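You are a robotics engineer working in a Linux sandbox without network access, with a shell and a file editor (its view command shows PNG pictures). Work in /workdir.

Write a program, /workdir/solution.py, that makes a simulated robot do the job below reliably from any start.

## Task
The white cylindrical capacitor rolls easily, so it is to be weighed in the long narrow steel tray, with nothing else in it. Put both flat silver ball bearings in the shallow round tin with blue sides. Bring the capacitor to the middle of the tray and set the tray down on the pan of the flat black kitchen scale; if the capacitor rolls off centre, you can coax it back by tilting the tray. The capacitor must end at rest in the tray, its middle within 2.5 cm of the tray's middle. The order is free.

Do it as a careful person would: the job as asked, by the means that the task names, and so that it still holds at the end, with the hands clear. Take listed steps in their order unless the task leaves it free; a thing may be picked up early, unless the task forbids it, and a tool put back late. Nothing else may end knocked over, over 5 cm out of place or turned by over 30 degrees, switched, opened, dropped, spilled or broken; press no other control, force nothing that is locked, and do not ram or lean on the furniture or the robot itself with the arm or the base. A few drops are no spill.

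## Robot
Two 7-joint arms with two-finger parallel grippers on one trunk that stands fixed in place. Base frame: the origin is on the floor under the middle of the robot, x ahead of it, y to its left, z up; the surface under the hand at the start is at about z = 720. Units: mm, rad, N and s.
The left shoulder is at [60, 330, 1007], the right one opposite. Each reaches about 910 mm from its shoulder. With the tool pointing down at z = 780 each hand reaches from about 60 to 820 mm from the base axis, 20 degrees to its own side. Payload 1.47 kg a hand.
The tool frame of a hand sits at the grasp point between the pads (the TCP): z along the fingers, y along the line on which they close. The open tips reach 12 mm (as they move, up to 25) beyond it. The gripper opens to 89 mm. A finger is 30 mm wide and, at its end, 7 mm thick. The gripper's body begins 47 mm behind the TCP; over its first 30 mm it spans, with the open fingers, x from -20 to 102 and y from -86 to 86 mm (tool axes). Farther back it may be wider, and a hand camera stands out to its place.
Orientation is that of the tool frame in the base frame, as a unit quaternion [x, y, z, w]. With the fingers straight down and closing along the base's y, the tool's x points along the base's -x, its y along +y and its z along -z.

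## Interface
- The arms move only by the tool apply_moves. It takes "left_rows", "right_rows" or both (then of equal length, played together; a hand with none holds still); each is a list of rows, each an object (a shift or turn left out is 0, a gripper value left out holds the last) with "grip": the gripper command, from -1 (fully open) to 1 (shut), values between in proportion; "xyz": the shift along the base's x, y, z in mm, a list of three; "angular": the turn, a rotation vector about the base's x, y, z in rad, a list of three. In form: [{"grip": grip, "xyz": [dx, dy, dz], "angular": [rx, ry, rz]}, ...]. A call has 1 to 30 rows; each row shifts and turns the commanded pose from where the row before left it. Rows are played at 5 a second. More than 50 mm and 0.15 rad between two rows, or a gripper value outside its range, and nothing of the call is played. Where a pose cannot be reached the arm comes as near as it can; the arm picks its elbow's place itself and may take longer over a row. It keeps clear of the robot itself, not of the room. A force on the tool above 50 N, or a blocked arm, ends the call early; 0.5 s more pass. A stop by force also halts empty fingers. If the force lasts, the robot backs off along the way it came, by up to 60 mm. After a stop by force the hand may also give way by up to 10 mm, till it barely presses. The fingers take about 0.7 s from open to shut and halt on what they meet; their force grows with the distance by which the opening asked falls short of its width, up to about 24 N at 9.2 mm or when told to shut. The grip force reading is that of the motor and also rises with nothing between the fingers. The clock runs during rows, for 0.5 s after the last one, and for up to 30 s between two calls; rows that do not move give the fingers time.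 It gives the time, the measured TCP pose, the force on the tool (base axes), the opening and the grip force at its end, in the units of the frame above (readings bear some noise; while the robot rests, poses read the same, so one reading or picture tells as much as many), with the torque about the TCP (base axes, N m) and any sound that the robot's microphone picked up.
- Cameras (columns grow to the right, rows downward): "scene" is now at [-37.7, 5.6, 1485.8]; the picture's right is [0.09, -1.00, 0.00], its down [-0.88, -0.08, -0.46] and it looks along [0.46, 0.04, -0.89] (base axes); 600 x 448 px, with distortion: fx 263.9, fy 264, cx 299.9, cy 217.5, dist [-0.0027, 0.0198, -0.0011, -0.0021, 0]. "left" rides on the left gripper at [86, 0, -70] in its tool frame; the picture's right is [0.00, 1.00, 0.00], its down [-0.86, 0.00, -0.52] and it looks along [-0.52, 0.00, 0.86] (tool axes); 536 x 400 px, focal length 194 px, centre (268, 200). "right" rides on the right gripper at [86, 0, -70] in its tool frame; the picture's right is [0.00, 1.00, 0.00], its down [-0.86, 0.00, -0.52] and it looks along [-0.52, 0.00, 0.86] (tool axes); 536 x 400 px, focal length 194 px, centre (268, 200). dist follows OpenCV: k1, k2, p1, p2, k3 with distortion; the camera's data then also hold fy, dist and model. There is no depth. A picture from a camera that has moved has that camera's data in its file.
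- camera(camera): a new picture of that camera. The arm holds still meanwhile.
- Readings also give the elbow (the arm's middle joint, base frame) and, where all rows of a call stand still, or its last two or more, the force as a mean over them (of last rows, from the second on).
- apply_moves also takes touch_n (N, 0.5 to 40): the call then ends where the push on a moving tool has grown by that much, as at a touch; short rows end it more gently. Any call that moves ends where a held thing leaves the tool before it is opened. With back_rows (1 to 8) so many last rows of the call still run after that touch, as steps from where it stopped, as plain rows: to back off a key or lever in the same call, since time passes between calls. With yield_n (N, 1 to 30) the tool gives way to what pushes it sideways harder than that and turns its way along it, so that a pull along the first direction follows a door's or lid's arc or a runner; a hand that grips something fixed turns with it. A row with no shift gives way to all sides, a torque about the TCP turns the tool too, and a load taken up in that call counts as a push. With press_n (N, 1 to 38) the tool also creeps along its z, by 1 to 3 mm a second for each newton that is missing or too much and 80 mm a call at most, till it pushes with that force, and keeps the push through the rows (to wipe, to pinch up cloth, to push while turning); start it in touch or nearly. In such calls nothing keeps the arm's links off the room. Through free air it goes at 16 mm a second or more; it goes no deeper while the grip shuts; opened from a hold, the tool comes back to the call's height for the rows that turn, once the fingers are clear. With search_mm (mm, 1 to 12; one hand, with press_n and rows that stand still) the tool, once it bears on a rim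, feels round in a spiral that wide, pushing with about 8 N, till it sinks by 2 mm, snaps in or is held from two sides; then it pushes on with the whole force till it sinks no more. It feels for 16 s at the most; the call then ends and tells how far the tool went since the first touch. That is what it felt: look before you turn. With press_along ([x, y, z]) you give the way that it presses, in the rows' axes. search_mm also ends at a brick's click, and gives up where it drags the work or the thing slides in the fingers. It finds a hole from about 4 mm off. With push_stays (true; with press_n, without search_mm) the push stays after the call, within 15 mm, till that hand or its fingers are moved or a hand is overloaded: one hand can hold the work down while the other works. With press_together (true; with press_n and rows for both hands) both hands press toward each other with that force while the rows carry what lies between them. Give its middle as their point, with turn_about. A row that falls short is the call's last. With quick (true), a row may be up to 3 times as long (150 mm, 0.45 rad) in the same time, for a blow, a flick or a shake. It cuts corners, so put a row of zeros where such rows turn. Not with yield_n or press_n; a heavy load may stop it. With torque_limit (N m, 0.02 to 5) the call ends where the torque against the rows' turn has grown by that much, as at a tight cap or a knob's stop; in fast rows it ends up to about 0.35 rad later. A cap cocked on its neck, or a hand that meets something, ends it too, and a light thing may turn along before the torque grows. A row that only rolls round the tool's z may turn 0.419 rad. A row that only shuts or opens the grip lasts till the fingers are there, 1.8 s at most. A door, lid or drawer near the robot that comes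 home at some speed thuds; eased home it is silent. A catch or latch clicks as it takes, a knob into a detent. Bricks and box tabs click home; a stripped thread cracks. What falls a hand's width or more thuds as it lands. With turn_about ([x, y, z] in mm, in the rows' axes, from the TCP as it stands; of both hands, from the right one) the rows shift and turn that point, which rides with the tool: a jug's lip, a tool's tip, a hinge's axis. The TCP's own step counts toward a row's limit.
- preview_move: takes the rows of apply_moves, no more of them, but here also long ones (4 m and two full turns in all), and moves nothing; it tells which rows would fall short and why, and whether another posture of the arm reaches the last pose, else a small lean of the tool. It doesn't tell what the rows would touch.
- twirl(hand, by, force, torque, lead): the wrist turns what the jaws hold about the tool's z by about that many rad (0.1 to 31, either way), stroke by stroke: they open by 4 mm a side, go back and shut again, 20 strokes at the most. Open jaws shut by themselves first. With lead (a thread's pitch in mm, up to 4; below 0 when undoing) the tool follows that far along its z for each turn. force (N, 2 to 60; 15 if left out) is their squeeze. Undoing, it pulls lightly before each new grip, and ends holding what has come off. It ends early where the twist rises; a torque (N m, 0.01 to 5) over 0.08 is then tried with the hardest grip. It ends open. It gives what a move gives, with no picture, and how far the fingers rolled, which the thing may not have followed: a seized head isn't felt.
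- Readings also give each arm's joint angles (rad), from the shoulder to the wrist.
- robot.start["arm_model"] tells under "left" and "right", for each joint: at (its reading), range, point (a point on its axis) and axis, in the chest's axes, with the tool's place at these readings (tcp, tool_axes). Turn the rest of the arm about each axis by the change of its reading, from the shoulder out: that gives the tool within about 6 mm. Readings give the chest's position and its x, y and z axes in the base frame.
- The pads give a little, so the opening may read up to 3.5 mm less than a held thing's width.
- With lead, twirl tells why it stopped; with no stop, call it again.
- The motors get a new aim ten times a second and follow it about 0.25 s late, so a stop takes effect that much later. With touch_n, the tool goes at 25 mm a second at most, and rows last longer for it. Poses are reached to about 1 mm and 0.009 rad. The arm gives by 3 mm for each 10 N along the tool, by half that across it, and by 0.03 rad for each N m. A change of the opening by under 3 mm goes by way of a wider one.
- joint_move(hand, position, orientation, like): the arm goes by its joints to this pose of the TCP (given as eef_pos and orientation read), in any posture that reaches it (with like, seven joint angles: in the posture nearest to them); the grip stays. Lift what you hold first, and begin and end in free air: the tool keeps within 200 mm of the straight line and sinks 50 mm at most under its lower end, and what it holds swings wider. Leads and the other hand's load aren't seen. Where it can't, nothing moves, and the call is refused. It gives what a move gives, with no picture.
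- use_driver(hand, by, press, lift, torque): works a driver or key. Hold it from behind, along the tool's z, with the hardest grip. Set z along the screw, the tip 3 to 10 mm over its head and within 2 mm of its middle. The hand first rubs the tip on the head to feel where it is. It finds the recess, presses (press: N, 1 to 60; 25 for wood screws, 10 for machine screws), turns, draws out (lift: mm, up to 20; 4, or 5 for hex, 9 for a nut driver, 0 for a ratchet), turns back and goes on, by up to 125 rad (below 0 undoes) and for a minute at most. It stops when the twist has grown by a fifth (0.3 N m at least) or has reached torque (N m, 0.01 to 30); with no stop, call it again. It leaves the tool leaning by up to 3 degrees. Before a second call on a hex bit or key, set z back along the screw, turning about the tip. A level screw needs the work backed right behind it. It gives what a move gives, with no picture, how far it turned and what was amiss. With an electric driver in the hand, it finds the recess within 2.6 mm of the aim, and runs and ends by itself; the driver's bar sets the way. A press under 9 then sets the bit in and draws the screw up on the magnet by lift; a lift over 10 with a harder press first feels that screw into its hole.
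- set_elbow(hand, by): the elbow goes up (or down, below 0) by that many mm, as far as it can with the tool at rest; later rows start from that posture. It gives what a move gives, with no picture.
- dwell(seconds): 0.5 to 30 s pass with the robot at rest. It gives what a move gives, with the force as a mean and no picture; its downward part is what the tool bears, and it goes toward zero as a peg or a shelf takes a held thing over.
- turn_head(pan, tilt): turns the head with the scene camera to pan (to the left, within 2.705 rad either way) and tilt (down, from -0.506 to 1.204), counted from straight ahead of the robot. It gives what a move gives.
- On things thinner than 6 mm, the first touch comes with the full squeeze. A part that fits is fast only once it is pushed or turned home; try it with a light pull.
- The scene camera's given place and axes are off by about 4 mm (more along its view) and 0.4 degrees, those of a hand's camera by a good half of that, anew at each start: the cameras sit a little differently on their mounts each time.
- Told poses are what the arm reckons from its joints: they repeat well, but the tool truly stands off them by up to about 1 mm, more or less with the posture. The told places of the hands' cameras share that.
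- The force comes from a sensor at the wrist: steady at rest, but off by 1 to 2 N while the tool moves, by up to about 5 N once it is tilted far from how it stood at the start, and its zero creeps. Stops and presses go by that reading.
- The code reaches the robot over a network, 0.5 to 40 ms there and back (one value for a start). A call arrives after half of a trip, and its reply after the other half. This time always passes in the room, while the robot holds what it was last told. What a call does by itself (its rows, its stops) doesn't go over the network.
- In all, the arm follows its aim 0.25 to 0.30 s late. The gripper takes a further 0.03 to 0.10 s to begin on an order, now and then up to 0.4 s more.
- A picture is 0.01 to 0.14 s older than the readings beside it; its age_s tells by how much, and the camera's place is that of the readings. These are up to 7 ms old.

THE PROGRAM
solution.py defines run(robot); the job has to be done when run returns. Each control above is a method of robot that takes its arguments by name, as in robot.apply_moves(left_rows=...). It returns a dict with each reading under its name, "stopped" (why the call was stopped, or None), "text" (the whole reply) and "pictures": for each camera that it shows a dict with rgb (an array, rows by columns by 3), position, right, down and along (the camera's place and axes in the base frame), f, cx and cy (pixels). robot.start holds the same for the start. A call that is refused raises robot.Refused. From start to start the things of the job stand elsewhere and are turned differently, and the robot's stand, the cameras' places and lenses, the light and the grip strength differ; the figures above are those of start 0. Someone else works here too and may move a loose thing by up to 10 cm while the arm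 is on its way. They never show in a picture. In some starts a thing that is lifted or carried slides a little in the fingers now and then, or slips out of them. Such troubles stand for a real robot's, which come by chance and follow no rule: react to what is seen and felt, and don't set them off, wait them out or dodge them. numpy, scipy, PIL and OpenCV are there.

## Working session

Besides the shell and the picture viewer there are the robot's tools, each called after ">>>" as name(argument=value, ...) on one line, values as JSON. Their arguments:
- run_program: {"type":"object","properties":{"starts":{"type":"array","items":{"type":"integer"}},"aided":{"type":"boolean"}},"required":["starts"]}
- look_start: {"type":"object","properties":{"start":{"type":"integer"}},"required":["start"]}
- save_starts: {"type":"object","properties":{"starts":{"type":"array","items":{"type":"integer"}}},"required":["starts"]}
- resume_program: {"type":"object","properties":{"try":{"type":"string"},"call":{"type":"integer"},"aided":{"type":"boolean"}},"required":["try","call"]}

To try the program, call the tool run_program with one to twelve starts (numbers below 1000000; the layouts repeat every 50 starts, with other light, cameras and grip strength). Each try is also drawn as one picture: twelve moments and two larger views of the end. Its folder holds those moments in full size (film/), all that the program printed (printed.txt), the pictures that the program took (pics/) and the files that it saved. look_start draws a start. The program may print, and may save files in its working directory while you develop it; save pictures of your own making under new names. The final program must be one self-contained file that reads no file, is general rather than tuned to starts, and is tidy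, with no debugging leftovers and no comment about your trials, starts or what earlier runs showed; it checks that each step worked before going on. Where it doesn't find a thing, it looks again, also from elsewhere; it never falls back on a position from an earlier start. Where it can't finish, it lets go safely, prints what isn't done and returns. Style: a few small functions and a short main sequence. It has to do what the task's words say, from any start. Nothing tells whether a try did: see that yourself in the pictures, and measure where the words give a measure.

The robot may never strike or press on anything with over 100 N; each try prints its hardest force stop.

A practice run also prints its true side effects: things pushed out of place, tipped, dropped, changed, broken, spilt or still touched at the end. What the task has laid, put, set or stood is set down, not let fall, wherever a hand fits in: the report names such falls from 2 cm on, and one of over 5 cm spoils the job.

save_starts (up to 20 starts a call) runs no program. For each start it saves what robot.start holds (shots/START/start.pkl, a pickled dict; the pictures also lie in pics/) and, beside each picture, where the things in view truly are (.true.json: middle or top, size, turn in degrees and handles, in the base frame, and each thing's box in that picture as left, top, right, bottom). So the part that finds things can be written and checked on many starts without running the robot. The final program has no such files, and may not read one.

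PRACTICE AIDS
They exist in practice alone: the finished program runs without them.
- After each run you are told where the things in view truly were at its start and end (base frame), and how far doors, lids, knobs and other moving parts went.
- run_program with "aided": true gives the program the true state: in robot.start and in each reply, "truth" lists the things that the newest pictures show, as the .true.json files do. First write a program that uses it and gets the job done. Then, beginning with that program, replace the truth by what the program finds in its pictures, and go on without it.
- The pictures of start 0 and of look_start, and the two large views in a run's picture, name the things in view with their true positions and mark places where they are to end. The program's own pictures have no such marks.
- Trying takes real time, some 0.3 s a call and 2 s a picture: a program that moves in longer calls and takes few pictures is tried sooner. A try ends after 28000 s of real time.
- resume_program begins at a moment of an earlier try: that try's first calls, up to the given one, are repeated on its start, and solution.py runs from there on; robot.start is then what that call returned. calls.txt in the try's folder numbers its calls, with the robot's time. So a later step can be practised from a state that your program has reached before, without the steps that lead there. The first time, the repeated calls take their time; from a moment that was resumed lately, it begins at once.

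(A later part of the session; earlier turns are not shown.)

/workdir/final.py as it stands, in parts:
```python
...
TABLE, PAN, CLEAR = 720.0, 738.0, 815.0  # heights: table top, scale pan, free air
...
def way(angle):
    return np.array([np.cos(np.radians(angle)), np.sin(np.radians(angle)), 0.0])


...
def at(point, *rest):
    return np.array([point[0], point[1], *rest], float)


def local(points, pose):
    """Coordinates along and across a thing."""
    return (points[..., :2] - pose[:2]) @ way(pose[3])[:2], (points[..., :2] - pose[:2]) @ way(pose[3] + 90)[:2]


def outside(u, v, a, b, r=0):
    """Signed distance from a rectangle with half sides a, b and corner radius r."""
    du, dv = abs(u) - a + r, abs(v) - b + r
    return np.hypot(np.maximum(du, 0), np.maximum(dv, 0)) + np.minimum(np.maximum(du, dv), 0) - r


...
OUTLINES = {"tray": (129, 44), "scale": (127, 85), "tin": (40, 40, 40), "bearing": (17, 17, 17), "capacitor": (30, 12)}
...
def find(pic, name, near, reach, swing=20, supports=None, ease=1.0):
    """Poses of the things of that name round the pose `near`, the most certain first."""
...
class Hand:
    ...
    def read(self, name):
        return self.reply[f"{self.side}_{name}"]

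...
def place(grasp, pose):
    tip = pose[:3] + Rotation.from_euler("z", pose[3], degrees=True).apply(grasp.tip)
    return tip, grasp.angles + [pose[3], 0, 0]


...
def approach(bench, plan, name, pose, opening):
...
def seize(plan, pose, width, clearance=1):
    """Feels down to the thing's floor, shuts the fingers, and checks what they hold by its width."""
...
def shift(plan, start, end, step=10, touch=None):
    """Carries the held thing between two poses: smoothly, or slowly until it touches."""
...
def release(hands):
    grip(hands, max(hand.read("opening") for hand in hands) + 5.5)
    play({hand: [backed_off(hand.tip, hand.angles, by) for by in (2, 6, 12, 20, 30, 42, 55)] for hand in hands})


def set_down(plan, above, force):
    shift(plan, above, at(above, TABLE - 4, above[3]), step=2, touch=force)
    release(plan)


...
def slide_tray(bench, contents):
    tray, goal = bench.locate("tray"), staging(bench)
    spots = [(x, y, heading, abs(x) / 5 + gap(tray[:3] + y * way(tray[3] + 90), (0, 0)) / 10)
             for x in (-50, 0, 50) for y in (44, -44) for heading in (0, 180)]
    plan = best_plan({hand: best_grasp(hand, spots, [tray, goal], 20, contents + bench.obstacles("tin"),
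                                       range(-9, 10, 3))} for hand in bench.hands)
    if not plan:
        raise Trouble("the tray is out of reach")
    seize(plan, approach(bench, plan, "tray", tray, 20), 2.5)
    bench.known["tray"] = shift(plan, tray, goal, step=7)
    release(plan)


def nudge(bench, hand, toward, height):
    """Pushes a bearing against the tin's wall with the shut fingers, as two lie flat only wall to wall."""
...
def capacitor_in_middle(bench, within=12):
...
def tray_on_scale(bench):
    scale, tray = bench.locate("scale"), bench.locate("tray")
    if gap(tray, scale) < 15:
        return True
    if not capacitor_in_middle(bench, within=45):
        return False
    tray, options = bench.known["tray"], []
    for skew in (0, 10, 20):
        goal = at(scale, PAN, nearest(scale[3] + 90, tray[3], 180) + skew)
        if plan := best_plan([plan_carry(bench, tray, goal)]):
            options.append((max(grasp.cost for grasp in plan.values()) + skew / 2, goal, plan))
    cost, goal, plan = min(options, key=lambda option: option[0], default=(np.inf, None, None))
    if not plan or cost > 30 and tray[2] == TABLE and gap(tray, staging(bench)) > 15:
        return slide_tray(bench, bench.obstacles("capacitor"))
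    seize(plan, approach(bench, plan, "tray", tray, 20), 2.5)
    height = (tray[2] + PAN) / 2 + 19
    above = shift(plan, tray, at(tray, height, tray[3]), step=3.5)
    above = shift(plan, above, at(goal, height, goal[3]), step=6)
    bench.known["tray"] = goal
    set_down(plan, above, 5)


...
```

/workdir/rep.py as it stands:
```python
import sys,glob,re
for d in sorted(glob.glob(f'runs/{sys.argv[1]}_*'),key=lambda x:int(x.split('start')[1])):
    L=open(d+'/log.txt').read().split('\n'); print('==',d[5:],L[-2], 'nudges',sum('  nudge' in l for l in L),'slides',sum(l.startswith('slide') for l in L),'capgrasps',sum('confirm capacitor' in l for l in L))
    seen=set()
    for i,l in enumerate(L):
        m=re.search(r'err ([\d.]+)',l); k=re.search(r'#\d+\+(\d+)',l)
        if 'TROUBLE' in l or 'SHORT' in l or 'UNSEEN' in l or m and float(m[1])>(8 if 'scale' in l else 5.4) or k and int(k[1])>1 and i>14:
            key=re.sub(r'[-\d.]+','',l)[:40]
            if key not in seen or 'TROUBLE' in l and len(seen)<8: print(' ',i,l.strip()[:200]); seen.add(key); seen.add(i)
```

>>> run_program(starts=[105,113,101,103,108,116,122,126])

```text
start 105: the program ran to its end; ended at 695 s after 398 calls; force stops 0; side effects: none; picture: runs/027_start105/film.png
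truly, at the start (base frame, mm): ball bearing middle [805.0, 68.0, 727.0], turned 147.0 degrees; shallow liner tin middle [557.0, 104.0, 731.0], turned -136.0 degrees; ball bearing middle [855.0, 35.0, 727.0], turned 147.0 degrees; new fan capacitor middle [698.0, 126.0, 734.0], turned 147.0 degrees; steel iron tray top [788.0, 78.0, 722.0], turned 147.0 degrees; steel iron tray middle [788.0, 78.0, 727.0], turned 147.0 degrees; kitchen scale pan top [702.0, -220.0, 738.0], turned 90.0 degrees; fibre slot wedge middle [508.0, 189.0, 721.0], turned 104.0 degrees; fibre slot wedge middle [527.0, 185.0, 721.0], turned 96.0 degrees; fibre slot wedge middle [546.0, 189.0, 721.0], turned 88.0 degrees; fibre slot wedge middle [565.0, 185.0, 721.0], turned 80.0 degrees; insulation film square middle [507.0, 328.0, 720.0], its own corners [[522.0, 322.0, 720.0], [514.0, 343.0, 720.0], [492.0, 335.0, 720.0], [500.0, 313.0, 720.0]], 100% lying open; insulation film square middle [545.0, 320.0, 720.0], its own corners [[550.0, 304.0, 720.0], [561.0, 324.0, 720.0], [540.0, 336.0, 720.0], [529.0, 316.0, 720.0]], 100% lying open; fan rotor middle [320.0, 219.0, 743.0], turned 90.0 degrees; insulation film square middle [545.0, 356.0, 720.0], its own corners [[554.0, 342.0, 720.0], [559.0, 365.0, 720.0], [536.0, 370.0, 720.0], [531.0, 348.0, 720.0]], 100% lying open; insulation film square middle [507.0, 364.0, 720.0], its own corners [[523.0, 363.0, 720.0], [509.0, 381.0, 720.0], [490.0, 366.0, 720.0], [504.0, 348.0, 720.0]], 100% lying open
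truly, at the end (base frame, mm): ball bearing middle [549.0, 84.0, 729.0], turned -137.0 degrees; shallow liner tin middle [557.0, 101.0, 731.0], turned -135.0 degrees; ball bearing middle [567.0, 117.0, 729.0], turned 0.0 degrees; new fan capacitor middle [702.0, -219.0, 752.0], turned 99.0 degrees; steel iron tray top [702.0, -219.0, 740.0], turned 99.0 degrees; steel iron tray middle [702.0, -219.0, 745.0], turned 99.0 degrees; kitchen scale pan top [702.0, -220.0, 738.0], turned 90.0 degrees; open varnish tin middle [535.0, -290.0, 763.0], turned 90.0 degrees; insulation film square middle [545.0, 392.0, 720.0], its own corners [[558.0, 382.0, 720.0], [556.0, 405.0, 720.0], [532.0, 403.0, 720.0], [534.0, 380.0, 720.0]], 100% lying open; insulation film square middle [545.0, 356.0, 720.0], its own corners [[554.0, 342.0, 720.0], [559.0, 365.0, 720.0], [536.0, 370.0, 720.0], [531.0, 348.0, 720.0]], 100% lying open; insulation film square middle [507.0, 400.0, 720.0], its own corners [[523.0, 403.0, 720.0], [504.0, 417.0, 720.0], [491.0, 397.0, 720.0], [509.0, 384.0, 720.0]], 100% lying open; insulation film square middle [507.0, 364.0, 720.0], its own corners [[523.0, 363.0, 720.0], [509.0, 381.0, 720.0], [490.0, 366.0, 720.0], [504.0, 348.0, 720.0]], 100% lying open; insulation film square middle [545.0, 320.0, 720.0], its own corners [[550.0, 304.0, 720.0], [561.0, 324.0, 720.0], [540.0, 336.0, 720.0], [529.0, 316.0, 720.0]], 100% lying open; insulation film square middle [507.0, 328.0, 720.0], its own corners [[522.0, 322.0, 720.0], [514.0, 343.0, 720.0], [492.0, 335.0, 720.0], [500.0, 313.0, 720.0]], 100% lying open; bearing cup middle [615.0, 528.0, 728.0], turned 90.0 degrees; pressboard terminal plate middle [710.0, -420.0, 722.0], turned 90.0 degrees
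truly, parts that move: kitchen scale tare button slides from 0 (shut) to 2 (open) mm: -0 at the start, -0 to -0 on the way, -0 at the end
tray_on_scale: stopped in row 27 (left hand): the held thing left the tool; the commanded pose is now the measured one
tray_on_scale: the tray is no longer where it was
tray_on_scale: the fingers shut on [1.9, 0.0] mm, not on 2.5
tray_on_scale: the fingers shut on [1.9, 0.0] mm, not on 2.5
Done.

start 113: the program ran to its end; ended at 414 s after 229 calls; force stops 0; side effects: none; picture: runs/027_start113/film.png
truly, at the start (base frame, mm): ball bearing middle [799.0, 66.0, 727.0], turned 141.0 degrees; shallow liner tin middle [566.0, 97.0, 731.0], turned 105.0 degrees; ball bearing middle [845.0, 28.0, 727.0], turned 141.0 degrees; new fan capacitor middle [699.0, 135.0, 734.0], turned 141.0 degrees; steel iron tray top [783.0, 78.0, 722.0], turned 141.0 degrees; steel iron tray middle [783.0, 78.0, 727.0], turned 141.0 degrees; kitchen scale pan top [702.0, -220.0, 738.0], turned 90.0 degrees; steel varnish cup middle [535.0, -180.0, 751.0], turned 90.0 degrees; fan rotor middle [320.0, 219.0, 743.0], turned 90.0 degrees; motor shell middle [320.0, -160.0, 734.0], turned 90.0 degrees; wiping rag middle [534.0, -27.0, 723.0], its own corners [[595.0, -90.0, 723.0], [584.0, 38.0, 723.0], [476.0, 35.0, 724.0], [487.0, -93.0, 723.0]], 100% lying open; rewound round stator middle [320.0, -20.0, 738.0], turned 90.0 degrees; fibre slot wedge middle [508.0, 189.0, 721.0], turned 104.0 degrees; open varnish tin middle [535.0, -290.0, 763.0], turned 90.0 degrees; fibre slot wedge middle [546.0, 189.0, 721.0], turned 88.0 degrees; insulation film square middle [507.0, 328.0, 720.0], its own corners [[522.0, 322.0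, 720.0], [514.0, 343.0, 720.0], [492.0, 335.0, 720.0], [500.0, 313.0, 720.0]], 100% lying open
truly, at the end (base frame, mm): ball bearing middle [557.0, 79.0, 729.0], turned -155.0 degrees; shallow liner tin middle [568.0, 94.0, 731.0], turned 103.0 degrees; ball bearing middle [574.0, 110.0, 729.0], turned -58.0 degrees; new fan capacitor middle [706.0, -216.0, 753.0], turned 99.0 degrees; steel iron tray top [703.0, -216.0, 740.0], turned 99.0 degrees; steel iron tray middle [703.0, -216.0, 745.0], turned 99.0 degrees; kitchen scale pan top [702.0, -220.0, 738.0], turned 90.0 degrees; open varnish tin middle [535.0, -290.0, 763.0], turned 90.0 degrees; insulation film square middle [545.0, 392.0, 720.0], its own corners [[558.0, 382.0, 720.0], [556.0, 405.0, 720.0], [532.0, 403.0, 720.0], [534.0, 380.0, 720.0]], 100% lying open; insulation film square middle [545.0, 356.0, 720.0], its own corners [[554.0, 342.0, 720.0], [559.0, 365.0, 720.0], [536.0, 370.0, 720.0], [531.0, 348.0, 720.0]], 100% lying open; insulation film square middle [507.0, 400.0, 720.0], its own corners [[523.0, 403.0, 720.0], [504.0, 417.0, 720.0], [491.0, 397.0, 720.0], [509.0, 384.0, 720.0]], 100% lying open; insulation film square middle [507.0, 364.0, 720.0], its own corners [[523.0, 363.0, 720.0], [509.0, 381.0, 720.0], [490.0, 366.0, 720.0], [504.0, 348.0, 720.0]], 100% lying open; insulation film square middle [545.0, 320.0, 720.0], its own corners [[550.0, 304.0, 720.0], [561.0, 324.0, 720.0], [540.0, 336.0, 720.0], [529.0, 316.0, 720.0]], 100% lying open; insulation film square middle [507.0, 328.0, 720.0], its own corners [[522.0, 322.0, 720.0], [514.0, 343.0, 720.0], [492.0, 335.0, 720.0], [500.0, 313.0, 720.0]], 100% lying open; bearing cup middle [615.0, 528.0, 728.0], turned 90.0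 degrees; pressboard terminal plate middle [710.0, -420.0, 722.0], turned 90.0 degrees
truly, parts that move: kitchen scale tare button slides from 0 (shut) to 2 (open) mm: -0 at the start, -0 to -0 on the way, -0 at the end
Done.

start 101: the program ran to its end; ended at 344 s after 206 calls; force stops 0; side effects: none; picture: runs/027_start101/film.png
truly, at the start (base frame, mm): ball bearing middle [770.0, 50.0, 727.0], turned 90.0 degrees; shallow liner tin middle [669.0, 105.0, 731.0], turned -86.0 degrees; ball bearing middle [770.0, -10.0, 727.0], turned 90.0 degrees; new fan capacitor middle [761.0, 171.0, 734.0], turned 90.0 degrees; steel iron tray top [770.0, 70.0, 722.0], turned 90.0 degrees; steel iron tray middle [770.0, 70.0, 727.0], turned 90.0 degrees; kitchen scale pan top [752.0, -220.0, 738.0], turned 90.0 degrees; fan rotor middle [370.0, 219.0, 743.0], turned 90.0 degrees; insulation film square middle [557.0, 328.0, 720.0], its own corners [[572.0, 322.0, 720.0], [564.0, 343.0, 720.0], [542.0, 335.0, 720.0], [550.0, 313.0, 720.0]], 100% lying open; motor shell middle [370.0, -160.0, 734.0], turned 90.0 degrees; insulation film square middle [595.0, 320.0, 720.0], its own corners [[600.0, 304.0, 720.0], [611.0, 324.0, 720.0], [590.0, 336.0, 720.0], [579.0, 316.0, 720.0]], 100% lying open; insulation film square middle [557.0, 364.0, 720.0], its own corners [[573.0, 363.0, 720.0], [559.0, 381.0, 720.0], [540.0, 366.0, 720.0], [554.0, 348.0, 720.0]], 100% lying open; insulation film square middle [595.0, 356.0, 720.0], its own corners [[604.0, 342.0, 720.0], [609.0, 365.0, 720.0], [586.0, 370.0, 720.0], [581.0, 348.0, 720.0]], 100% lying open; insulation film square middle [557.0, 400.0, 720.0], its own corners [[573.0, 403.0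, 720.0], [554.0, 417.0, 720.0], [541.0, 397.0, 720.0], [559.0, 384.0, 720.0]], 100% lying open; steel varnish cup middle [585.0, -180.0, 751.0], turned 90.0 degrees; insulation film square middle [595.0, 392.0, 720.0], its own corners [[608.0, 382.0, 720.0], [606.0, 405.0, 720.0], [582.0, 403.0, 720.0], [584.0, 380.0, 720.0]], 100% lying open
truly, at the end (base frame, mm): ball bearing middle [660.0, 84.0, 729.0], turned 164.0 degrees; shallow liner tin middle [668.0, 101.0, 731.0], turned -85.0 degrees; ball bearing middle [675.0, 118.0, 729.0], turned 7.0 degrees; new fan capacitor middle [762.0, -221.0, 753.0], turned 110.0 degrees; steel iron tray top [753.0, -223.0, 740.0], turned 110.0 degrees; steel iron tray middle [753.0, -223.0, 745.0], turned 110.0 degrees; kitchen scale pan top [752.0, -220.0, 738.0], turned 90.0 degrees; open varnish tin middle [585.0, -290.0, 763.0], turned 90.0 degrees; insulation film square middle [595.0, 392.0, 720.0], its own corners [[608.0, 382.0, 720.0], [606.0, 405.0, 720.0], [582.0, 403.0, 720.0], [584.0, 380.0, 720.0]], 100% lying open; insulation film square middle [557.0, 400.0, 720.0], its own corners [[573.0, 403.0, 720.0], [554.0, 417.0, 720.0], [541.0, 397.0, 720.0], [559.0, 384.0, 720.0]], 100% lying open; insulation film square middle [595.0, 356.0, 720.0], its own corners [[604.0, 342.0, 720.0], [609.0, 365.0, 720.0], [586.0, 370.0, 720.0], [581.0, 348.0, 720.0]], 100% lying open; insulation film square middle [557.0, 364.0, 720.0], its own corners [[573.0, 363.0, 720.0], [559.0, 381.0, 720.0], [540.0, 366.0, 720.0], [554.0, 348.0, 720.0]], 100% lying open; insulation film square middle [557.0, 328.0, 720.0], its own corners [[572.0, 322.0, 720.0], [564.0, 343.0, 720.0], [542.0, 335.0, 720.0], [550.0, 313.0, 720.0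]], 100% lying open; insulation film square middle [595.0, 320.0, 720.0], its own corners [[600.0, 304.0, 720.0], [611.0, 324.0, 720.0], [590.0, 336.0, 720.0], [579.0, 316.0, 720.0]], 100% lying open; bearing cup middle [665.0, 528.0, 728.0], turned 90.0 degrees; pressboard terminal plate middle [760.0, -420.0, 722.0], turned 90.0 degrees
truly, parts that move: kitchen scale tare button slides from 0 (shut) to 2 (open) mm: -0 at the start, -0 to -0 on the way, -0 at the end; vice jaw slides from 0 (shut) to 80 (open) mm: 0 at the start, 0 to 0 on the way, 0 at the end
Done.

start 103: the program ran to its end; ended at 444 s after 255 calls; force stops 0; side effects: none; picture: runs/027_start103/film.png
truly, at the start (base frame, mm): ball bearing middle [802.0, 69.0, 727.0], turned 93.0 degrees; shallow liner tin middle [630.0, 112.0, 731.0], turned 160.0 degrees; ball bearing middle [805.0, 9.0, 727.0], turned 93.0 degrees; new fan capacitor middle [788.0, 190.0, 734.0], turned 93.0 degrees; steel iron tray top [801.0, 89.0, 722.0], turned 93.0 degrees; steel iron tray middle [801.0, 89.0, 727.0], turned 93.0 degrees; kitchen scale pan top [752.0, -220.0, 738.0], turned 90.0 degrees; open varnish tin middle [585.0, -290.0, 763.0], turned 90.0 degrees; steel varnish cup middle [585.0, -180.0, 751.0], turned 90.0 degrees; fan rotor middle [370.0, 219.0, 743.0], turned 90.0 degrees; fibre slot wedge middle [558.0, 189.0, 721.0], turned 104.0 degrees; fibre slot wedge middle [577.0, 185.0, 721.0], turned 96.0 degrees; insulation film square middle [557.0, 328.0, 720.0], its own corners [[572.0, 322.0, 720.0], [564.0, 343.0, 720.0], [542.0, 335.0, 720.0], [550.0, 313.0, 720.0]], 100% lying open; motor shell middle [370.0, -160.0, 734.0], turned 90.0 degrees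; fibre slot wedge middle [596.0, 189.0, 721.0], turned 88.0 degrees; kitchen scale middle [770.0, -220.0, 729.0], turned 90.0 degrees
truly, at the end (base frame, mm): ball bearing middle [618.0, 94.0, 729.0], turned 161.0 degrees; shallow liner tin middle [629.0, 109.0, 731.0], turned 159.0 degrees; ball bearing middle [638.0, 125.0, 729.0], turned -2.0 degrees; new fan capacitor middle [750.0, -220.0, 753.0], turned 109.0 degrees; steel iron tray top [751.0, -220.0, 740.0], turned 110.0 degrees; steel iron tray middle [751.0, -220.0, 745.0], turned 110.0 degrees; kitchen scale pan top [752.0, -220.0, 738.0], turned 90.0 degrees; open varnish tin middle [585.0, -290.0, 763.0], turned 90.0 degrees; insulation film square middle [595.0, 392.0, 720.0], its own corners [[608.0, 382.0, 720.0], [606.0, 405.0, 720.0], [582.0, 403.0, 720.0], [584.0, 380.0, 720.0]], 100% lying open; insulation film square middle [557.0, 400.0, 720.0], its own corners [[573.0, 403.0, 720.0], [554.0, 417.0, 720.0], [541.0, 397.0, 720.0], [559.0, 384.0, 720.0]], 100% lying open; insulation film square middle [595.0, 356.0, 720.0], its own corners [[604.0, 342.0, 720.0], [609.0, 365.0, 720.0], [586.0, 370.0, 720.0], [581.0, 348.0, 720.0]], 100% lying open; insulation film square middle [557.0, 364.0, 720.0], its own corners [[573.0, 363.0, 720.0], [559.0, 381.0, 720.0], [540.0, 366.0, 720.0], [554.0, 348.0, 720.0]], 100% lying open; insulation film square middle [557.0, 328.0, 720.0], its own corners [[572.0, 322.0, 720.0], [564.0, 343.0, 720.0], [542.0, 335.0, 720.0], [550.0, 313.0, 720.0]], 100% lying open; insulation film square middle [595.0, 320.0, 720.0], its own corners [[600.0, 304.0, 720.0], [611.0, 324.0, 720.0], [590.0, 336.0, 720.0], [579.0, 316.0, 720.0]], 100% lying open; bearing cup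 middle [665.0, 528.0, 728.0], turned 90.0 degrees; pressboard terminal plate middle [760.0, -420.0, 722.0], turned 90.0 degrees
truly, parts that move: kitchen scale tare button slides from 0 (shut) to 2 (open) mm: -0 at the start, -0 to -0 on the way, -0 at the end; vice jaw slides from 0 (shut) to 80 (open) mm: 0 at the start, 0 to 0 on the way, 0 at the end
Done.

start 108: the program ran to its end; ended at 450 s after 253 calls; force stops 0; side effects: none; picture: runs/027_start108/film.png
truly, at the start (base frame, mm): ball bearing middle [771.0, 24.0, 727.0], turned 112.0 degrees; shallow liner tin middle [489.0, 100.0, 731.0], turned -42.0 degrees; ball bearing middle [793.0, -32.0, 727.0], turned 112.0 degrees; new fan capacitor middle [717.0, 133.0, 734.0], turned 112.0 degrees; steel iron tray top [763.0, 42.0, 722.0], turned 112.0 degrees; steel iron tray middle [763.0, 42.0, 727.0], turned 112.0 degrees; kitchen scale pan top [752.0, -220.0, 738.0], turned 90.0 degrees; open varnish tin middle [585.0, -290.0, 763.0], turned 90.0 degrees; steel varnish cup middle [585.0, -180.0, 751.0], turned 90.0 degrees; motor shell middle [370.0, -160.0, 734.0], turned 90.0 degrees; fan rotor middle [370.0, 219.0, 743.0], turned 90.0 degrees; paint brush middle [370.0, -400.0, 728.0], turned -180.0 degrees; rewound round stator middle [370.0, -20.0, 738.0], turned 90.0 degrees; wiping rag middle [584.0, -27.0, 723.0], its own corners [[645.0, -90.0, 723.0], [634.0, 38.0, 723.0], [526.0, 35.0, 724.0], [537.0, -93.0, 723.0]], 100% lying open; fibre slot wedge middle [558.0, 189.0, 721.0], turned 104.0 degrees; fibre slot wedge middle [577.0, 185.0, 721.0], turned 96.0 degrees
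truly, at the end (base frame, mm): ball bearing middle [477.0, 85.0, 729.0], turned -165.0 degrees; shallow liner tin middle [489.0, 99.0, 731.0], turned -43.0 degrees; ball bearing middle [500.0, 111.0, 729.0], turned 14.0 degrees; new fan capacitor middle [750.0, -218.0, 753.0], turned 111.0 degrees; steel iron tray top [753.0, -218.0, 740.0], turned 110.0 degrees; steel iron tray middle [753.0, -218.0, 745.0], turned 110.0 degrees; kitchen scale pan top [752.0, -220.0, 738.0], turned 90.0 degrees; open varnish tin middle [585.0, -290.0, 763.0], turned 90.0 degrees; insulation film square middle [595.0, 392.0, 720.0], its own corners [[608.0, 382.0, 720.0], [606.0, 405.0, 720.0], [582.0, 403.0, 720.0], [584.0, 380.0, 720.0]], 100% lying open; insulation film square middle [557.0, 400.0, 720.0], its own corners [[573.0, 403.0, 720.0], [554.0, 417.0, 720.0], [541.0, 397.0, 720.0], [559.0, 384.0, 720.0]], 100% lying open; insulation film square middle [595.0, 356.0, 720.0], its own corners [[604.0, 342.0, 720.0], [609.0, 365.0, 720.0], [586.0, 370.0, 720.0], [581.0, 348.0, 720.0]], 100% lying open; insulation film square middle [557.0, 364.0, 720.0], its own corners [[573.0, 363.0, 720.0], [559.0, 381.0, 720.0], [540.0, 366.0, 720.0], [554.0, 348.0, 720.0]], 100% lying open; insulation film square middle [557.0, 328.0, 720.0], its own corners [[572.0, 322.0, 720.0], [564.0, 343.0, 720.0], [542.0, 335.0, 720.0], [550.0, 313.0, 720.0]], 100% lying open; insulation film square middle [595.0, 320.0, 720.0], its own corners [[600.0, 304.0, 720.0], [611.0, 324.0, 720.0], [590.0, 336.0, 720.0], [579.0, 316.0, 720.0]], 100% lying open; bearing cup middle [665.0, 528.0, 728.0], turned 90.0 degrees; pressboard terminal plate middle [760.0, -420.0, 722.0], turned 90.0 degrees
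truly, parts that move: kitchen scale tare button slides from 0 (shut) to 2 (open) mm: -0 at the start, -0 to -0 on the way, -0 at the end; vice jaw slides from 0 (shut) to 80 (open) mm: 0 at the start, 0 to 0 on the way, 0 at the end
Done.

start 116: the program ran to its end; ended at 414 s after 238 calls; force stops 0; side effects: none; picture: runs/027_start116/film.png
truly, at the start (base frame, mm): ball bearing middle [786.0, 68.0, 727.0], turned 51.0 degrees; shallow liner tin middle [606.0, 106.0, 731.0], turned -120.0 degrees; ball bearing middle [748.0, 21.0, 727.0], turned 51.0 degrees; new fan capacitor middle [856.0, 167.0, 734.0], turned 51.0 degrees; steel iron tray top [799.0, 83.0, 722.0], turned 51.0 degrees; steel iron tray middle [799.0, 83.0, 727.0], turned 51.0 degrees; kitchen scale pan top [752.0, -220.0, 738.0], turned 90.0 degrees; motor shell middle [370.0, -160.0, 734.0], turned 90.0 degrees; steel varnish cup middle [585.0, -180.0, 751.0], turned 90.0 degrees; fan rotor middle [370.0, 219.0, 743.0], turned 90.0 degrees; rewound round stator middle [370.0, -20.0, 738.0], turned 90.0 degrees; open varnish tin middle [585.0, -290.0, 763.0], turned 90.0 degrees; wiping rag middle [584.0, -27.0, 723.0], its own corners [[645.0, -90.0, 723.0], [634.0, 38.0, 723.0], [526.0, 35.0, 724.0], [537.0, -93.0, 723.0]], 100% lying open; paint brush middle [370.0, -400.0, 728.0], turned -180.0 degrees; fibre slot wedge middle [558.0, 189.0, 721.0], turned 104.0 degrees; insulation film square middle [557.0, 328.0, 720.0], its own corners [[572.0, 322.0, 720.0], [564.0, 343.0, 720.0], [542.0, 335.0, 720.0], [550.0, 313.0, 720.0]], 100% lying open
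truly, at the end (base frame, mm): ball bearing middle [594.0, 89.0, 729.0], turned 123.0 degrees; shallow liner tin middle [605.0, 105.0, 731.0], turned -120.0 degrees; ball bearing middle [614.0, 119.0, 729.0], turned -47.0 degrees; new fan capacitor middle [756.0, -216.0, 753.0], turned 110.0 degrees; steel iron tray top [753.0, -217.0, 740.0], turned 110.0 degrees; steel iron tray middle [753.0, -217.0, 745.0], turned 110.0 degrees; kitchen scale pan top [752.0, -220.0, 738.0], turned 90.0 degrees; open varnish tin middle [585.0, -290.0, 763.0], turned 90.0 degrees; insulation film square middle [595.0, 392.0, 720.0], its own corners [[608.0, 382.0, 720.0], [606.0, 405.0, 720.0], [582.0, 403.0, 720.0], [584.0, 380.0, 720.0]], 100% lying open; insulation film square middle [557.0, 400.0, 720.0], its own corners [[573.0, 403.0, 720.0], [554.0, 417.0, 720.0], [541.0, 397.0, 720.0], [559.0, 384.0, 720.0]], 100% lying open; insulation film square middle [595.0, 356.0, 720.0], its own corners [[604.0, 342.0, 720.0], [609.0, 365.0, 720.0], [586.0, 370.0, 720.0], [581.0, 348.0, 720.0]], 100% lying open; insulation film square middle [557.0, 364.0, 720.0], its own corners [[573.0, 363.0, 720.0], [559.0, 381.0, 720.0], [540.0, 366.0, 720.0], [554.0, 348.0, 720.0]], 100% lying open; insulation film square middle [557.0, 328.0, 720.0], its own corners [[572.0, 322.0, 720.0], [564.0, 343.0, 720.0], [542.0, 335.0, 720.0], [550.0, 313.0, 720.0]], 100% lying open; insulation film square middle [595.0, 320.0, 720.0], its own corners [[600.0, 304.0, 720.0], [611.0, 324.0, 720.0], [590.0, 336.0, 720.0], [579.0, 316.0, 720.0]], 100% lying open; bearing cup middle [665.0, 528.0, 728.0], turned 90.0 degrees; pressboard terminal plate middle [760.0, -420.0, 722.0], turned 90.0 degrees
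truly, parts that move: kitchen scale tare button slides from 0 (shut) to 2 (open) mm: -0 at the start, -0 to -0 on the way, -0 at the end; vice jaw slides from 0 (shut) to 80 (open) mm: 0 at the start, 0 to 0 on the way, 0 at the end
Done.

start 122: the program ran to its end; ended at 391 s after 231 calls; force stops 0; side effects: none; picture: runs/027_start122/film.png
truly, at the start (base frame, mm): ball bearing middle [770.0, -29.0, 727.0], turned 91.0 degrees; shallow liner tin middle [655.0, 28.0, 731.0], turned 166.0 degrees; ball bearing middle [772.0, -89.0, 727.0], turned 91.0 degrees; new fan capacitor middle [759.0, 92.0, 734.0], turned 91.0 degrees; steel iron tray top [770.0, -9.0, 722.0], turned 91.0 degrees; steel iron tray middle [770.0, -9.0, 727.0], turned 91.0 degrees; kitchen scale pan top [702.0, -270.0, 738.0], turned 90.0 degrees; open varnish tin middle [535.0, -340.0, 763.0], turned 90.0 degrees; steel varnish cup middle [535.0, -230.0, 751.0], turned 90.0 degrees; fan rotor middle [320.0, 169.0, 743.0], turned 90.0 degrees; kitchen scale middle [720.0, -270.0, 729.0], turned 90.0 degrees; fibre slot wedge middle [508.0, 139.0, 721.0], turned 104.0 degrees; fibre slot wedge middle [527.0, 135.0, 721.0], turned 96.0 degrees; insulation film square middle [507.0, 278.0, 720.0], its own corners [[522.0, 272.0, 720.0], [514.0, 293.0, 720.0], [492.0, 284.0, 720.0], [500.0, 263.0, 720.0]], 100% lying open; insulation film square middle [545.0, 270.0, 720.0], its own corners [[550.0, 254.0, 720.0], [561.0, 274.0, 720.0], [540.0, 286.0, 720.0], [529.0, 266.0, 720.0]], 100% lying open; insulation film square middle [507.0, 314.0, 720.0], its own corners [[524.0, 312.0, 720.0], [509.0, 330.0, 720.0], [490.0, 316.0, 720.0], [505.0, 298.0, 720.0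]], 100% lying open
truly, at the end (base frame, mm): ball bearing middle [663.0, 8.0, 729.0], turned 168.0 degrees; shallow liner tin middle [656.0, 26.0, 731.0], turned 166.0 degrees; ball bearing middle [650.0, 42.0, 729.0], turned 9.0 degrees; new fan capacitor middle [702.0, -267.0, 753.0], turned 100.0 degrees; steel iron tray top [702.0, -267.0, 740.0], turned 100.0 degrees; steel iron tray middle [702.0, -267.0, 745.0], turned 100.0 degrees; kitchen scale pan top [702.0, -270.0, 738.0], turned 90.0 degrees; open varnish tin middle [535.0, -340.0, 763.0], turned 90.0 degrees; bearing cup middle [615.0, 478.0, 728.0], turned 90.0 degrees; insulation film square middle [545.0, 342.0, 720.0], its own corners [[558.0, 331.0, 720.0], [556.0, 354.0, 720.0], [532.0, 353.0, 720.0], [534.0, 330.0, 720.0]], 100% lying open; insulation film square middle [507.0, 350.0, 720.0], its own corners [[523.0, 353.0, 720.0], [504.0, 366.0, 720.0], [491.0, 347.0, 720.0], [510.0, 334.0, 720.0]], 100% lying open; insulation film square middle [545.0, 306.0, 720.0], its own corners [[554.0, 292.0, 720.0], [559.0, 315.0, 720.0], [536.0, 320.0, 720.0], [531.0, 298.0, 720.0]], 100% lying open; insulation film square middle [507.0, 314.0, 720.0], its own corners [[524.0, 312.0, 720.0], [509.0, 330.0, 720.0], [490.0, 316.0, 720.0], [505.0, 298.0, 720.0]], 100% lying open; small motor rotor middle [731.0, 404.0, 740.0], turned 152.0 degrees; wooden tool handle middle [647.0, 536.0, 733.0], turned -169.0 degrees; pressboard terminal plate middle [710.0, -470.0, 722.0], turned 90.0 degrees
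truly, parts that move: kitchen scale tare button slides from 0 (shut) to 2 (open) mm: -0 at the start, -0 to -0 on the way, -0 at the end
Done.

start 126: the program ran to its end; ended at 363 s after 210 calls; force stops 0; side effects: none; picture: runs/027_start126/film.png
truly, at the start (base frame, mm): ball bearing middle [791.0, 26.0, 727.0], turned 86.0 degrees; shallow liner tin middle [535.0, 60.0, 731.0], turned 90.0 degrees; ball bearing middle [786.0, -33.0, 727.0], turned 86.0 degrees; new fan capacitor middle [791.0, 148.0, 734.0], turned 86.0 degrees; steel iron tray top [792.0, 46.0, 722.0], turned 86.0 degrees; steel iron tray middle [792.0, 46.0, 727.0], turned 86.0 degrees; kitchen scale pan top [702.0, -270.0, 738.0], turned 90.0 degrees; open varnish tin middle [535.0, -340.0, 763.0], turned 90.0 degrees; steel varnish cup middle [535.0, -230.0, 751.0], turned 90.0 degrees; fibre slot wedge middle [508.0, 139.0, 721.0], turned 104.0 degrees; fibre slot wedge middle [527.0, 135.0, 721.0], turned 96.0 degrees; fibre slot wedge middle [546.0, 139.0, 721.0], turned 88.0 degrees; insulation film square middle [507.0, 278.0, 720.0], its own corners [[522.0, 272.0, 720.0], [514.0, 293.0, 720.0], [492.0, 285.0, 720.0], [500.0, 263.0, 720.0]], 100% lying open; insulation film square middle [545.0, 270.0, 720.0], its own corners [[550.0, 254.0, 720.0], [561.0, 274.0, 720.0], [540.0, 286.0, 720.0], [529.0, 266.0, 720.0]], 100% lying open; fibre slot wedge middle [565.0, 135.0, 721.0], turned 80.0 degrees; insulation film square middle [507.0, 314.0, 720.0], its own corners [[523.0, 313.0, 720.0], [509.0, 331.0, 720.0], [490.0, 316.0, 720.0], [505.0, 298.0, 720.0]], 100% lying open
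truly, at the end (base frame, mm): ball bearing middle [525.0, 43.0, 729.0], turned 165.0 degrees; shallow liner tin middle [536.0, 58.0, 731.0], turned 88.0 degrees; ball bearing middle [548.0, 72.0, 729.0], turned -23.0 degrees; new fan capacitor middle [699.0, -268.0, 753.0], turned 99.0 degrees; steel iron tray top [704.0, -266.0, 740.0], turned 99.0 degrees; steel iron tray middle [704.0, -266.0, 745.0], turned 99.0 degrees; kitchen scale pan top [702.0, -270.0, 738.0], turned 90.0 degrees; open varnish tin middle [535.0, -340.0, 763.0], turned 90.0 degrees; bearing cup middle [615.0, 478.0, 728.0], turned 90.0 degrees; insulation film square middle [545.0, 342.0, 720.0], its own corners [[558.0, 332.0, 720.0], [556.0, 355.0, 720.0], [532.0, 353.0, 720.0], [534.0, 330.0, 720.0]], 100% lying open; insulation film square middle [507.0, 350.0, 720.0], its own corners [[523.0, 353.0, 720.0], [504.0, 367.0, 720.0], [491.0, 347.0, 720.0], [509.0, 334.0, 720.0]], 100% lying open; insulation film square middle [545.0, 306.0, 720.0], its own corners [[554.0, 292.0, 720.0], [559.0, 315.0, 720.0], [536.0, 320.0, 720.0], [531.0, 298.0, 720.0]], 100% lying open; insulation film square middle [507.0, 314.0, 720.0], its own corners [[523.0, 313.0, 720.0], [509.0, 331.0, 720.0], [490.0, 316.0, 720.0], [505.0, 298.0, 720.0]], 100% lying open; small motor rotor middle [731.0, 404.0, 740.0], turned 152.0 degrees; wooden tool handle middle [647.0, 536.0, 733.0], turned -168.0 degrees; purple slot pick middle [577.0, 551.0, 730.0], turned -175.0 degrees
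truly, parts that move: kitchen scale tare button slides from 0 (shut) to 2 (open) mm: -0 at the start, -0 to -0 on the way, -0 at the end
Done.
```

```bash
cd /workdir && python3 rep.py 027; grep -A200 '^tray_on' runs/027_start105/log.txt | cut -c1-230
```

```text
== 027_start101 cpu 44 pictures 54 nudges 2 slides 0 capgrasps 1
== 027_start103 cpu 54 pictures 63 nudges 2 slides 1 capgrasps 2
== 027_start105 cpu 92 pictures 97 nudges 2 slides 2 capgrasps 2
  59 TROUBLE tray_on_scale Trouble('stopped in row 27 (left hand): the held thing left the tool; the commanded pose is now the measured o
  64 search tray #47+2 [694,-62.5,729,93.2]
  70 TROUBLE tray_on_scale Trouble('the tray is no longer where it was')
  79 confirm tray #61 UNSEEN
  80 TROUBLE seize Trouble('the fingers shut on [1.9, 0.0] mm, not on 2.5')
== 027_start108 cpu 55 pictures 62 nudges 2 slides 1 capgrasps 2
== 027_start113 cpu 49 pictures 57 nudges 2 slides 1 capgrasps 1
== 027_start116 cpu 51 pictures 60 nudges 2 slides 1 capgrasps 1
== 027_start122 cpu 46 pictures 57 nudges 2 slides 0 capgrasps 2
== 027_start126 cpu 43 pictures 53 nudges 2 slides 0 capgrasps 1
tray_on_scale t=261
    search scale #34+1 [702.5,-217.5,720,-1.2]
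    search tray #35+1 [683.5,73,720,89.2]
capacitor_in_middle t=274
    search tray #36+1 [683,73,720,89.2]
    search capacitor #37+1 [671.8,171.2,720,87.8]
    confirm capacitor #38 [672.9,174.1,720,87.8]
  seize left [-0,0,3] [-2,-0,-0] cost 16 dz 0.4 w 52.3 f 24.7 q [0.2, 0.8, 0.0]
  release left [682.4,73.2,723.3] w 52.3 fz 0.6
tray_on_scale t=303
    search scale #39+1 [702,-217.5,720,0]
    search tray #40+1 [683,72.5,720,89.2]
capacitor_in_middle t=316
    search tray #41+1 [683.5,73,720,89.2]
    search capacitor #42+1 [680,72,720,90]
    search capacitor #43+1 [680,72,720,90]
    confirm tray #45 [683,73,720,89.2]
  seize left [107,44,5] [-91,9,-0] cost 13 dz -0.1 w 1.9 f 21.1 q [-0.1, 0.7, 0.4]; right [-129,0,3] [-1,-0,0] cost 1 dz 0.0 w 1.9 f 22.0 q [0.5, 1.0, -0.1]
  TROUBLE tray_on_scale Trouble('stopped in row 27 (left hand): the held thing left the tool; the commanded pose is now the measured o
let_go t=359
  release right [702.6,-201.3,749] w 2.4 fz -1.0
tray_on_scale t=363
    search scale #46+1 [702.5,-219,720,0]
    search tray #47+2 [694,-62.5,729,93.2]
    search tray #49+1 [695,-86.5,720,92.2]
capacitor_in_middle t=386
    search tray #50+1 [695.5,-84.5,720,92.2]
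    search capacitor #51+1 [731,-71,720,93.9]
    search capacitor #52+1 [731.2,-71,720,94.5]
  TROUBLE tray_on_scale Trouble('the tray is no longer where it was')
let_go t=405
tray_on_scale t=405
    search scale #55+1 [702,-219,720,0]
    search tray #56+1 [696,-79,729,93.8]
capacitor_in_middle t=425
    search tray #57+1 [695.5,-84.5,720,92.2]
    search capacitor #58+1 [731.5,-70.4,720,94.3]
    search capacitor #59+1 [730.7,-70.3,720,94.5]
    confirm tray #61 UNSEEN
  TROUBLE seize Trouble('the fingers shut on [1.9, 0.0] mm, not on 2.5')
let_go t=456
  release left [646.7,20.9,727.1] w 1.9 fz 1.5
tray_on_scale t=460
    search scale #62+1 [702,-219,720,0]
    search tray #63+1 [696.5,-82,720,90.8]
capacitor_in_middle t=475
    search tray #64+1 [696,-81.5,720,90.8]
    search capacitor #65+1 [731,-67,720,93]
    search capacitor #66+1 [730.7,-66.5,720,93.8]
    confirm tray #68 UNSEEN
  TROUBLE seize Trouble('the fingers shut on [1.9, 0.0] mm, not on 2.5')
let_go t=505
  release left [651.3,5.1,729.9] w 1.9 fz 0.4
tray_on_scale t=510
    search scale #69+1 [702.5,-219.5,720,0]
    search tray #70+1 [697.5,-81,720,89.8]
capacitor_in_middle t=526
    search tray #71+1 [697.5,-80.5,720,89.8]
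    search capacitor #72+1 [732.5,-65,720,93.5]
    search capacitor #73+1 [732,-64.6,720,93.5]
slide_tray t=536
    search tray #74+1 [697.5,-81,720,89.8]
    confirm tray #75 [697.5,-84.5,720,89.8]
  seize right [0,44,3] [90,0,0] cost 69 dz 14.5 w 1.9 f 21.4 q [0.3, 0.8, 0.1]
  release right [639,70.4,723.8] w 1.9 fz 3.6
tray_on_scale t=563
    search scale #76+1 [702,-218,720,0]
    search tray #77+1 [684,80,720,89.5]
capacitor_in_middle t=574
    search tray #78+1 [684,81,720,89.5]
    search capacitor #79+1 [715.5,85.5,720,90]
    search capacitor #80+1 [715.7,86,720,90.5]
    confirm tray #82 [684.5,82.5,720,89.5]
  seize left [107,44,5] [-91,9,-0] cost 13 dz 0.1 w 1.9 f 22.1 q [-0.2, 0.7, 0.4]; right [-129,0,3] [-0,0,0] cost 1 dz 0.2 w 1.9 f 21.7 q [0.5, 1.0, -0.1]
  release left [640,-119.6,747.3] w 1.9 fz -2.4; right [724.7,-346.2,746.2] w 1.9 fz -0.8
tray_on_scale t=627
    search scale #83+1 [702,-219.5,720,0]
    search tray #84+1 [702,-219,738,99.5]
capacitor_in_middle t=637
    search tray #85+1 [702.5,-219,738,99.5]
    search capacitor #86+1 [733.1,-208.5,738,100.1]
    confirm capacitor #87 [731.8,-209,738,100.1]
  seize right [-0,8,3] [10,-0,-0] cost 37 dz 1.3 w 52.1 f 24.7 q [0.2, 1.0, -0.0]
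  release right [694.5,-220.5,742.6] w 52.1 fz 0.8
capacitor_in_middle t=661
    search tray #88+1 [702.5,-219.5,738,99.5]
    search capacitor #89+1 [702.5,-219.6,738,98.4]
    search capacitor #90+1 [702.4,-219.9,738,99.1]
bearings_in_tin t=669
    search tin #91+1 [557.5,99.5,720,0]
tray_on_scale t=676
    search scale #92+1 [702,-220,720,0]
    search tray #93+1 [702.5,-219.5,738,99.5]
capacitor_in_middle t=684
    search tray #94+1 [702,-219,738,99.5]
    search capacitor #95+1 [702.7,-220,738,99.3]
    search capacitor #96+1 [703,-220.1,738,99.4]
cpu 92 pictures 97
```

```bash
cd /workdir && python3 - <<'E'
s=open('final.py').read()
s=s.replace('''    seize(plan, approach(bench, plan, "tray", tray, 20), 2.5)
    bench.known["tray"] = shift(plan, tray, goal, step=7)
    release(plan)
''','''    seize(plan, approach(bench, plan, "tray", tray, 20), 2.5)
    bench.known["tray"] = goal
    (hand, grasp), = plan.items()
    height = tray[2] + hand.tip[2] - place(grasp, tray)[0][2]  # as felt, since it may lean on the scale
    set_down(plan, shift(plan, at(tray, height, tray[3]), at(goal, height, goal[3]), step=7), 4)
''')
s=s.replace('''    if not capacitor_in_middle(bench, within=45):
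        return False
''','''    ends = tray[:3] + np.outer([140, -140], way(tray[3]))
    if tray[2] < PAN and min(outside(*local(ends, scale), *OUTLINES["scale"])) < 0:
        return slide_tray(bench, [("capacitor", pose) for pose in find(bench.picture, "capacitor", tray, 130)[:1]])
    if not capacitor_in_middle(bench, within=45):
        return False
''')
open('final.py','w').write(s)
E
cat final.py dbg.py > solution.py; awk '$2>350 && $2<368' runs/027_start105/calls.txt
```

```text
190 352.8 s apply_moves
191 358.7 s apply_moves
192 360.0 s apply_moves
193 361.3 s apply_moves
194 363.3 s apply_moves
195 364.9 s apply_moves
196 366.4 s apply_moves
```

>>> resume_program(try="027_start105", call=194)

```text
start 105: the program ran to its end; ended at 684 s after 188 calls; force stops 0; side effects: none; picture: runs/028_start105/film.png
truly, at the start (base frame, mm): ball bearing middle [805.0, 68.0, 727.0], turned 147.0 degrees; shallow liner tin middle [557.0, 104.0, 731.0], turned -136.0 degrees; ball bearing middle [855.0, 35.0, 727.0], turned 147.0 degrees; new fan capacitor middle [698.0, 126.0, 734.0], turned 147.0 degrees; steel iron tray top [788.0, 78.0, 722.0], turned 147.0 degrees; steel iron tray middle [788.0, 78.0, 727.0], turned 147.0 degrees; kitchen scale pan top [702.0, -220.0, 738.0], turned 90.0 degrees; fibre slot wedge middle [508.0, 189.0, 721.0], turned 104.0 degrees; fibre slot wedge middle [527.0, 185.0, 721.0], turned 96.0 degrees; fibre slot wedge middle [546.0, 189.0, 721.0], turned 88.0 degrees; fibre slot wedge middle [565.0, 185.0, 721.0], turned 80.0 degrees; insulation film square middle [507.0, 328.0, 720.0], its own corners [[522.0, 322.0, 720.0], [514.0, 343.0, 720.0], [492.0, 335.0, 720.0], [500.0, 313.0, 720.0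]], 100% lying open; insulation film square middle [545.0, 320.0, 720.0], its own corners [[550.0, 304.0, 720.0], [561.0, 324.0, 720.0], [540.0, 336.0, 720.0], [529.0, 316.0, 720.0]], 100% lying open; fan rotor middle [320.0, 219.0, 743.0], turned 90.0 degrees; insulation film square middle [545.0, 356.0, 720.0], its own corners [[554.0, 342.0, 720.0], [559.0, 365.0, 720.0], [536.0, 370.0, 720.0], [531.0, 348.0, 720.0]], 100% lying open; insulation film square middle [507.0, 364.0, 720.0], its own corners [[523.0, 363.0, 720.0], [509.0, 381.0, 720.0], [490.0, 366.0, 720.0], [504.0, 348.0, 720.0]], 100% lying open
truly, at the end (base frame, mm): ball bearing middle [549.0, 84.0, 729.0], turned -137.0 degrees; shallow liner tin middle [557.0, 101.0, 731.0], turned -135.0 degrees; ball bearing middle [567.0, 117.0, 729.0], turned 0.0 degrees; new fan capacitor middle [698.0, -216.0, 752.0], turned 89.0 degrees; steel iron tray top [700.0, -217.0, 740.0], turned 89.0 degrees; steel iron tray middle [700.0, -217.0, 745.0], turned 89.0 degrees; kitchen scale pan top [702.0, -220.0, 738.0], turned 90.0 degrees; open varnish tin middle [535.0, -290.0, 763.0], turned 90.0 degrees; insulation film square middle [545.0, 392.0, 720.0], its own corners [[558.0, 382.0, 720.0], [556.0, 405.0, 720.0], [532.0, 403.0, 720.0], [534.0, 380.0, 720.0]], 100% lying open; insulation film square middle [545.0, 356.0, 720.0], its own corners [[554.0, 342.0, 720.0], [559.0, 365.0, 720.0], [536.0, 370.0, 720.0], [531.0, 348.0, 720.0]], 100% lying open; insulation film square middle [507.0, 400.0, 720.0], its own corners [[523.0, 403.0, 720.0], [504.0, 417.0, 720.0], [491.0, 397.0, 720.0], [509.0, 384.0, 720.0]], 100% lying open; insulation film square middle [507.0, 364.0, 720.0], its own corners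 [[523.0, 363.0, 720.0], [509.0, 381.0, 720.0], [490.0, 366.0, 720.0], [504.0, 348.0, 720.0]], 100% lying open; insulation film square middle [545.0, 320.0, 720.0], its own corners [[550.0, 304.0, 720.0], [561.0, 324.0, 720.0], [540.0, 336.0, 720.0], [529.0, 316.0, 720.0]], 100% lying open; insulation film square middle [507.0, 328.0, 720.0], its own corners [[522.0, 322.0, 720.0], [514.0, 343.0, 720.0], [492.0, 335.0, 720.0], [500.0, 313.0, 720.0]], 100% lying open; bearing cup middle [615.0, 528.0, 728.0], turned 90.0 degrees; pressboard terminal plate middle [710.0, -420.0, 722.0], turned 90.0 degrees
truly, parts that move: kitchen scale tare button slides from 0 (shut) to 2 (open) mm: -0 at the start, -0 to -0 on the way, -0 at the end
Done.
```

```bash
cd /workdir && ls runs | tail -3 && cut -c1-220 runs/028_start105/log.txt && grep -n "lean on the scale" final.py && diff <(cat final.py dbg.py) solution.py && echo same
```

```text
027_start122
027_start126
028_start105
survey t=363
    search bearing #0+3 [569.5,116.5,720,0]
  mount right [-1.83  0.13  0.78 -0.2  -0.11  0.37]
  mount left [ 1.24 -0.23  3.57 -0.08  0.   -0.02]
    search tray #13+2 [695,-70.5,720,-87.5]
    search tray #15+1 [695,-79.5,720,-88]
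    search tin #16+3 [557.5,99.5,720,0]
    search tin #19+1 [557.5,100,720,0]
    search scale #20+1 [701.5,-212.5,720,-3.8]
    search scale #21+1 [700.5,-217.5,720,0]
bearings_in_tin t=502
    search tin #22+1 [557.5,99,720,0]
tray_on_scale t=508
    search scale #23+1 [700,-216.5,720,0]
    search tray #24+1 [695.5,-78.5,729,93.5]
slide_tray t=521
    search tray #25+1 [696,-78.5,729,93.5]
    confirm tray #26 [698.5,-84.5,729,93.5]
  seize right [0,44,3] [94,-0,0] cost 69 dz 5.4 w 1.9 f 22.0 q [0.3, 0.8, 0.1]
  release right [636.7,74,724.7] w 1.9 fz 0.5
tray_on_scale t=555
    search scale #27+1 [700.5,-217.5,720,0]
    search tray #28+1 [680.5,82.5,720,90]
capacitor_in_middle t=567
    search tray #29+1 [681,82.5,720,90]
    search capacitor #30+1 [712.5,83,720,90]
    search capacitor #31+1 [712.5,83,720,90]
    confirm tray #33 [681,82.5,720,90]
  seize left [107,44,6] [-90,12,-0] cost 16 dz -0.0 w 1.9 f 21.4 q [-0.2, 0.7, 0.4]; right [-129,0,3] [0,0,0] cost 1 dz 0.1 w 1.9 f 21.6 q [0.5, 1.0, -0.1]
  release left [655.7,-111.3,746.9] w 1.9 fz -1.6; right [700.7,-346.8,745.8] w 1.9 fz -1.6
tray_on_scale t=620
    search scale #34+1 [701,-220,720,0]
    search tray #35+1 [699.5,-216.5,738,89.5]
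capacitor_in_middle t=629
    search tray #36+1 [699.5,-216.5,738,89.5]
    search capacitor #37+1 [731.5,-216.5,738,90]
    confirm capacitor #38 [732.5,-216.5,738,90]
  seize right [-0,8,3] [0,0,0] cost 37 dz 0.9 w 52.1 f 24.8 q [0.2, 0.9, -0.0]
  release right [692,-216.9,743.1] w 52.1 fz 0.9
capacitor_in_middle t=652
    search tray #39+1 [699,-217,738,89.5]
    search capacitor #40+1 [698,-217,738,90]
    search capacitor #41+1 [697.6,-217,738,90.4]
bearings_in_tin t=660
    search tin #42+1 [557.5,99.5,720,0]
tray_on_scale t=666
    search scale #43+1 [700.5,-220,720,0]
    search tray #44+1 [699.5,-216.5,738,89.5]
capacitor_in_middle t=673
    search tray #45+1 [699.5,-216.5,738,89.5]
    search capacitor #46+1 [698,-217,738,90]
    search capacitor #47+1 [697.5,-217,738,90]
cpu 37 pictures 48
496:    height = tray[2] + hand.tip[2] - place(grasp, tray)[0][2]  # as felt, since it may lean on the scale
same
```

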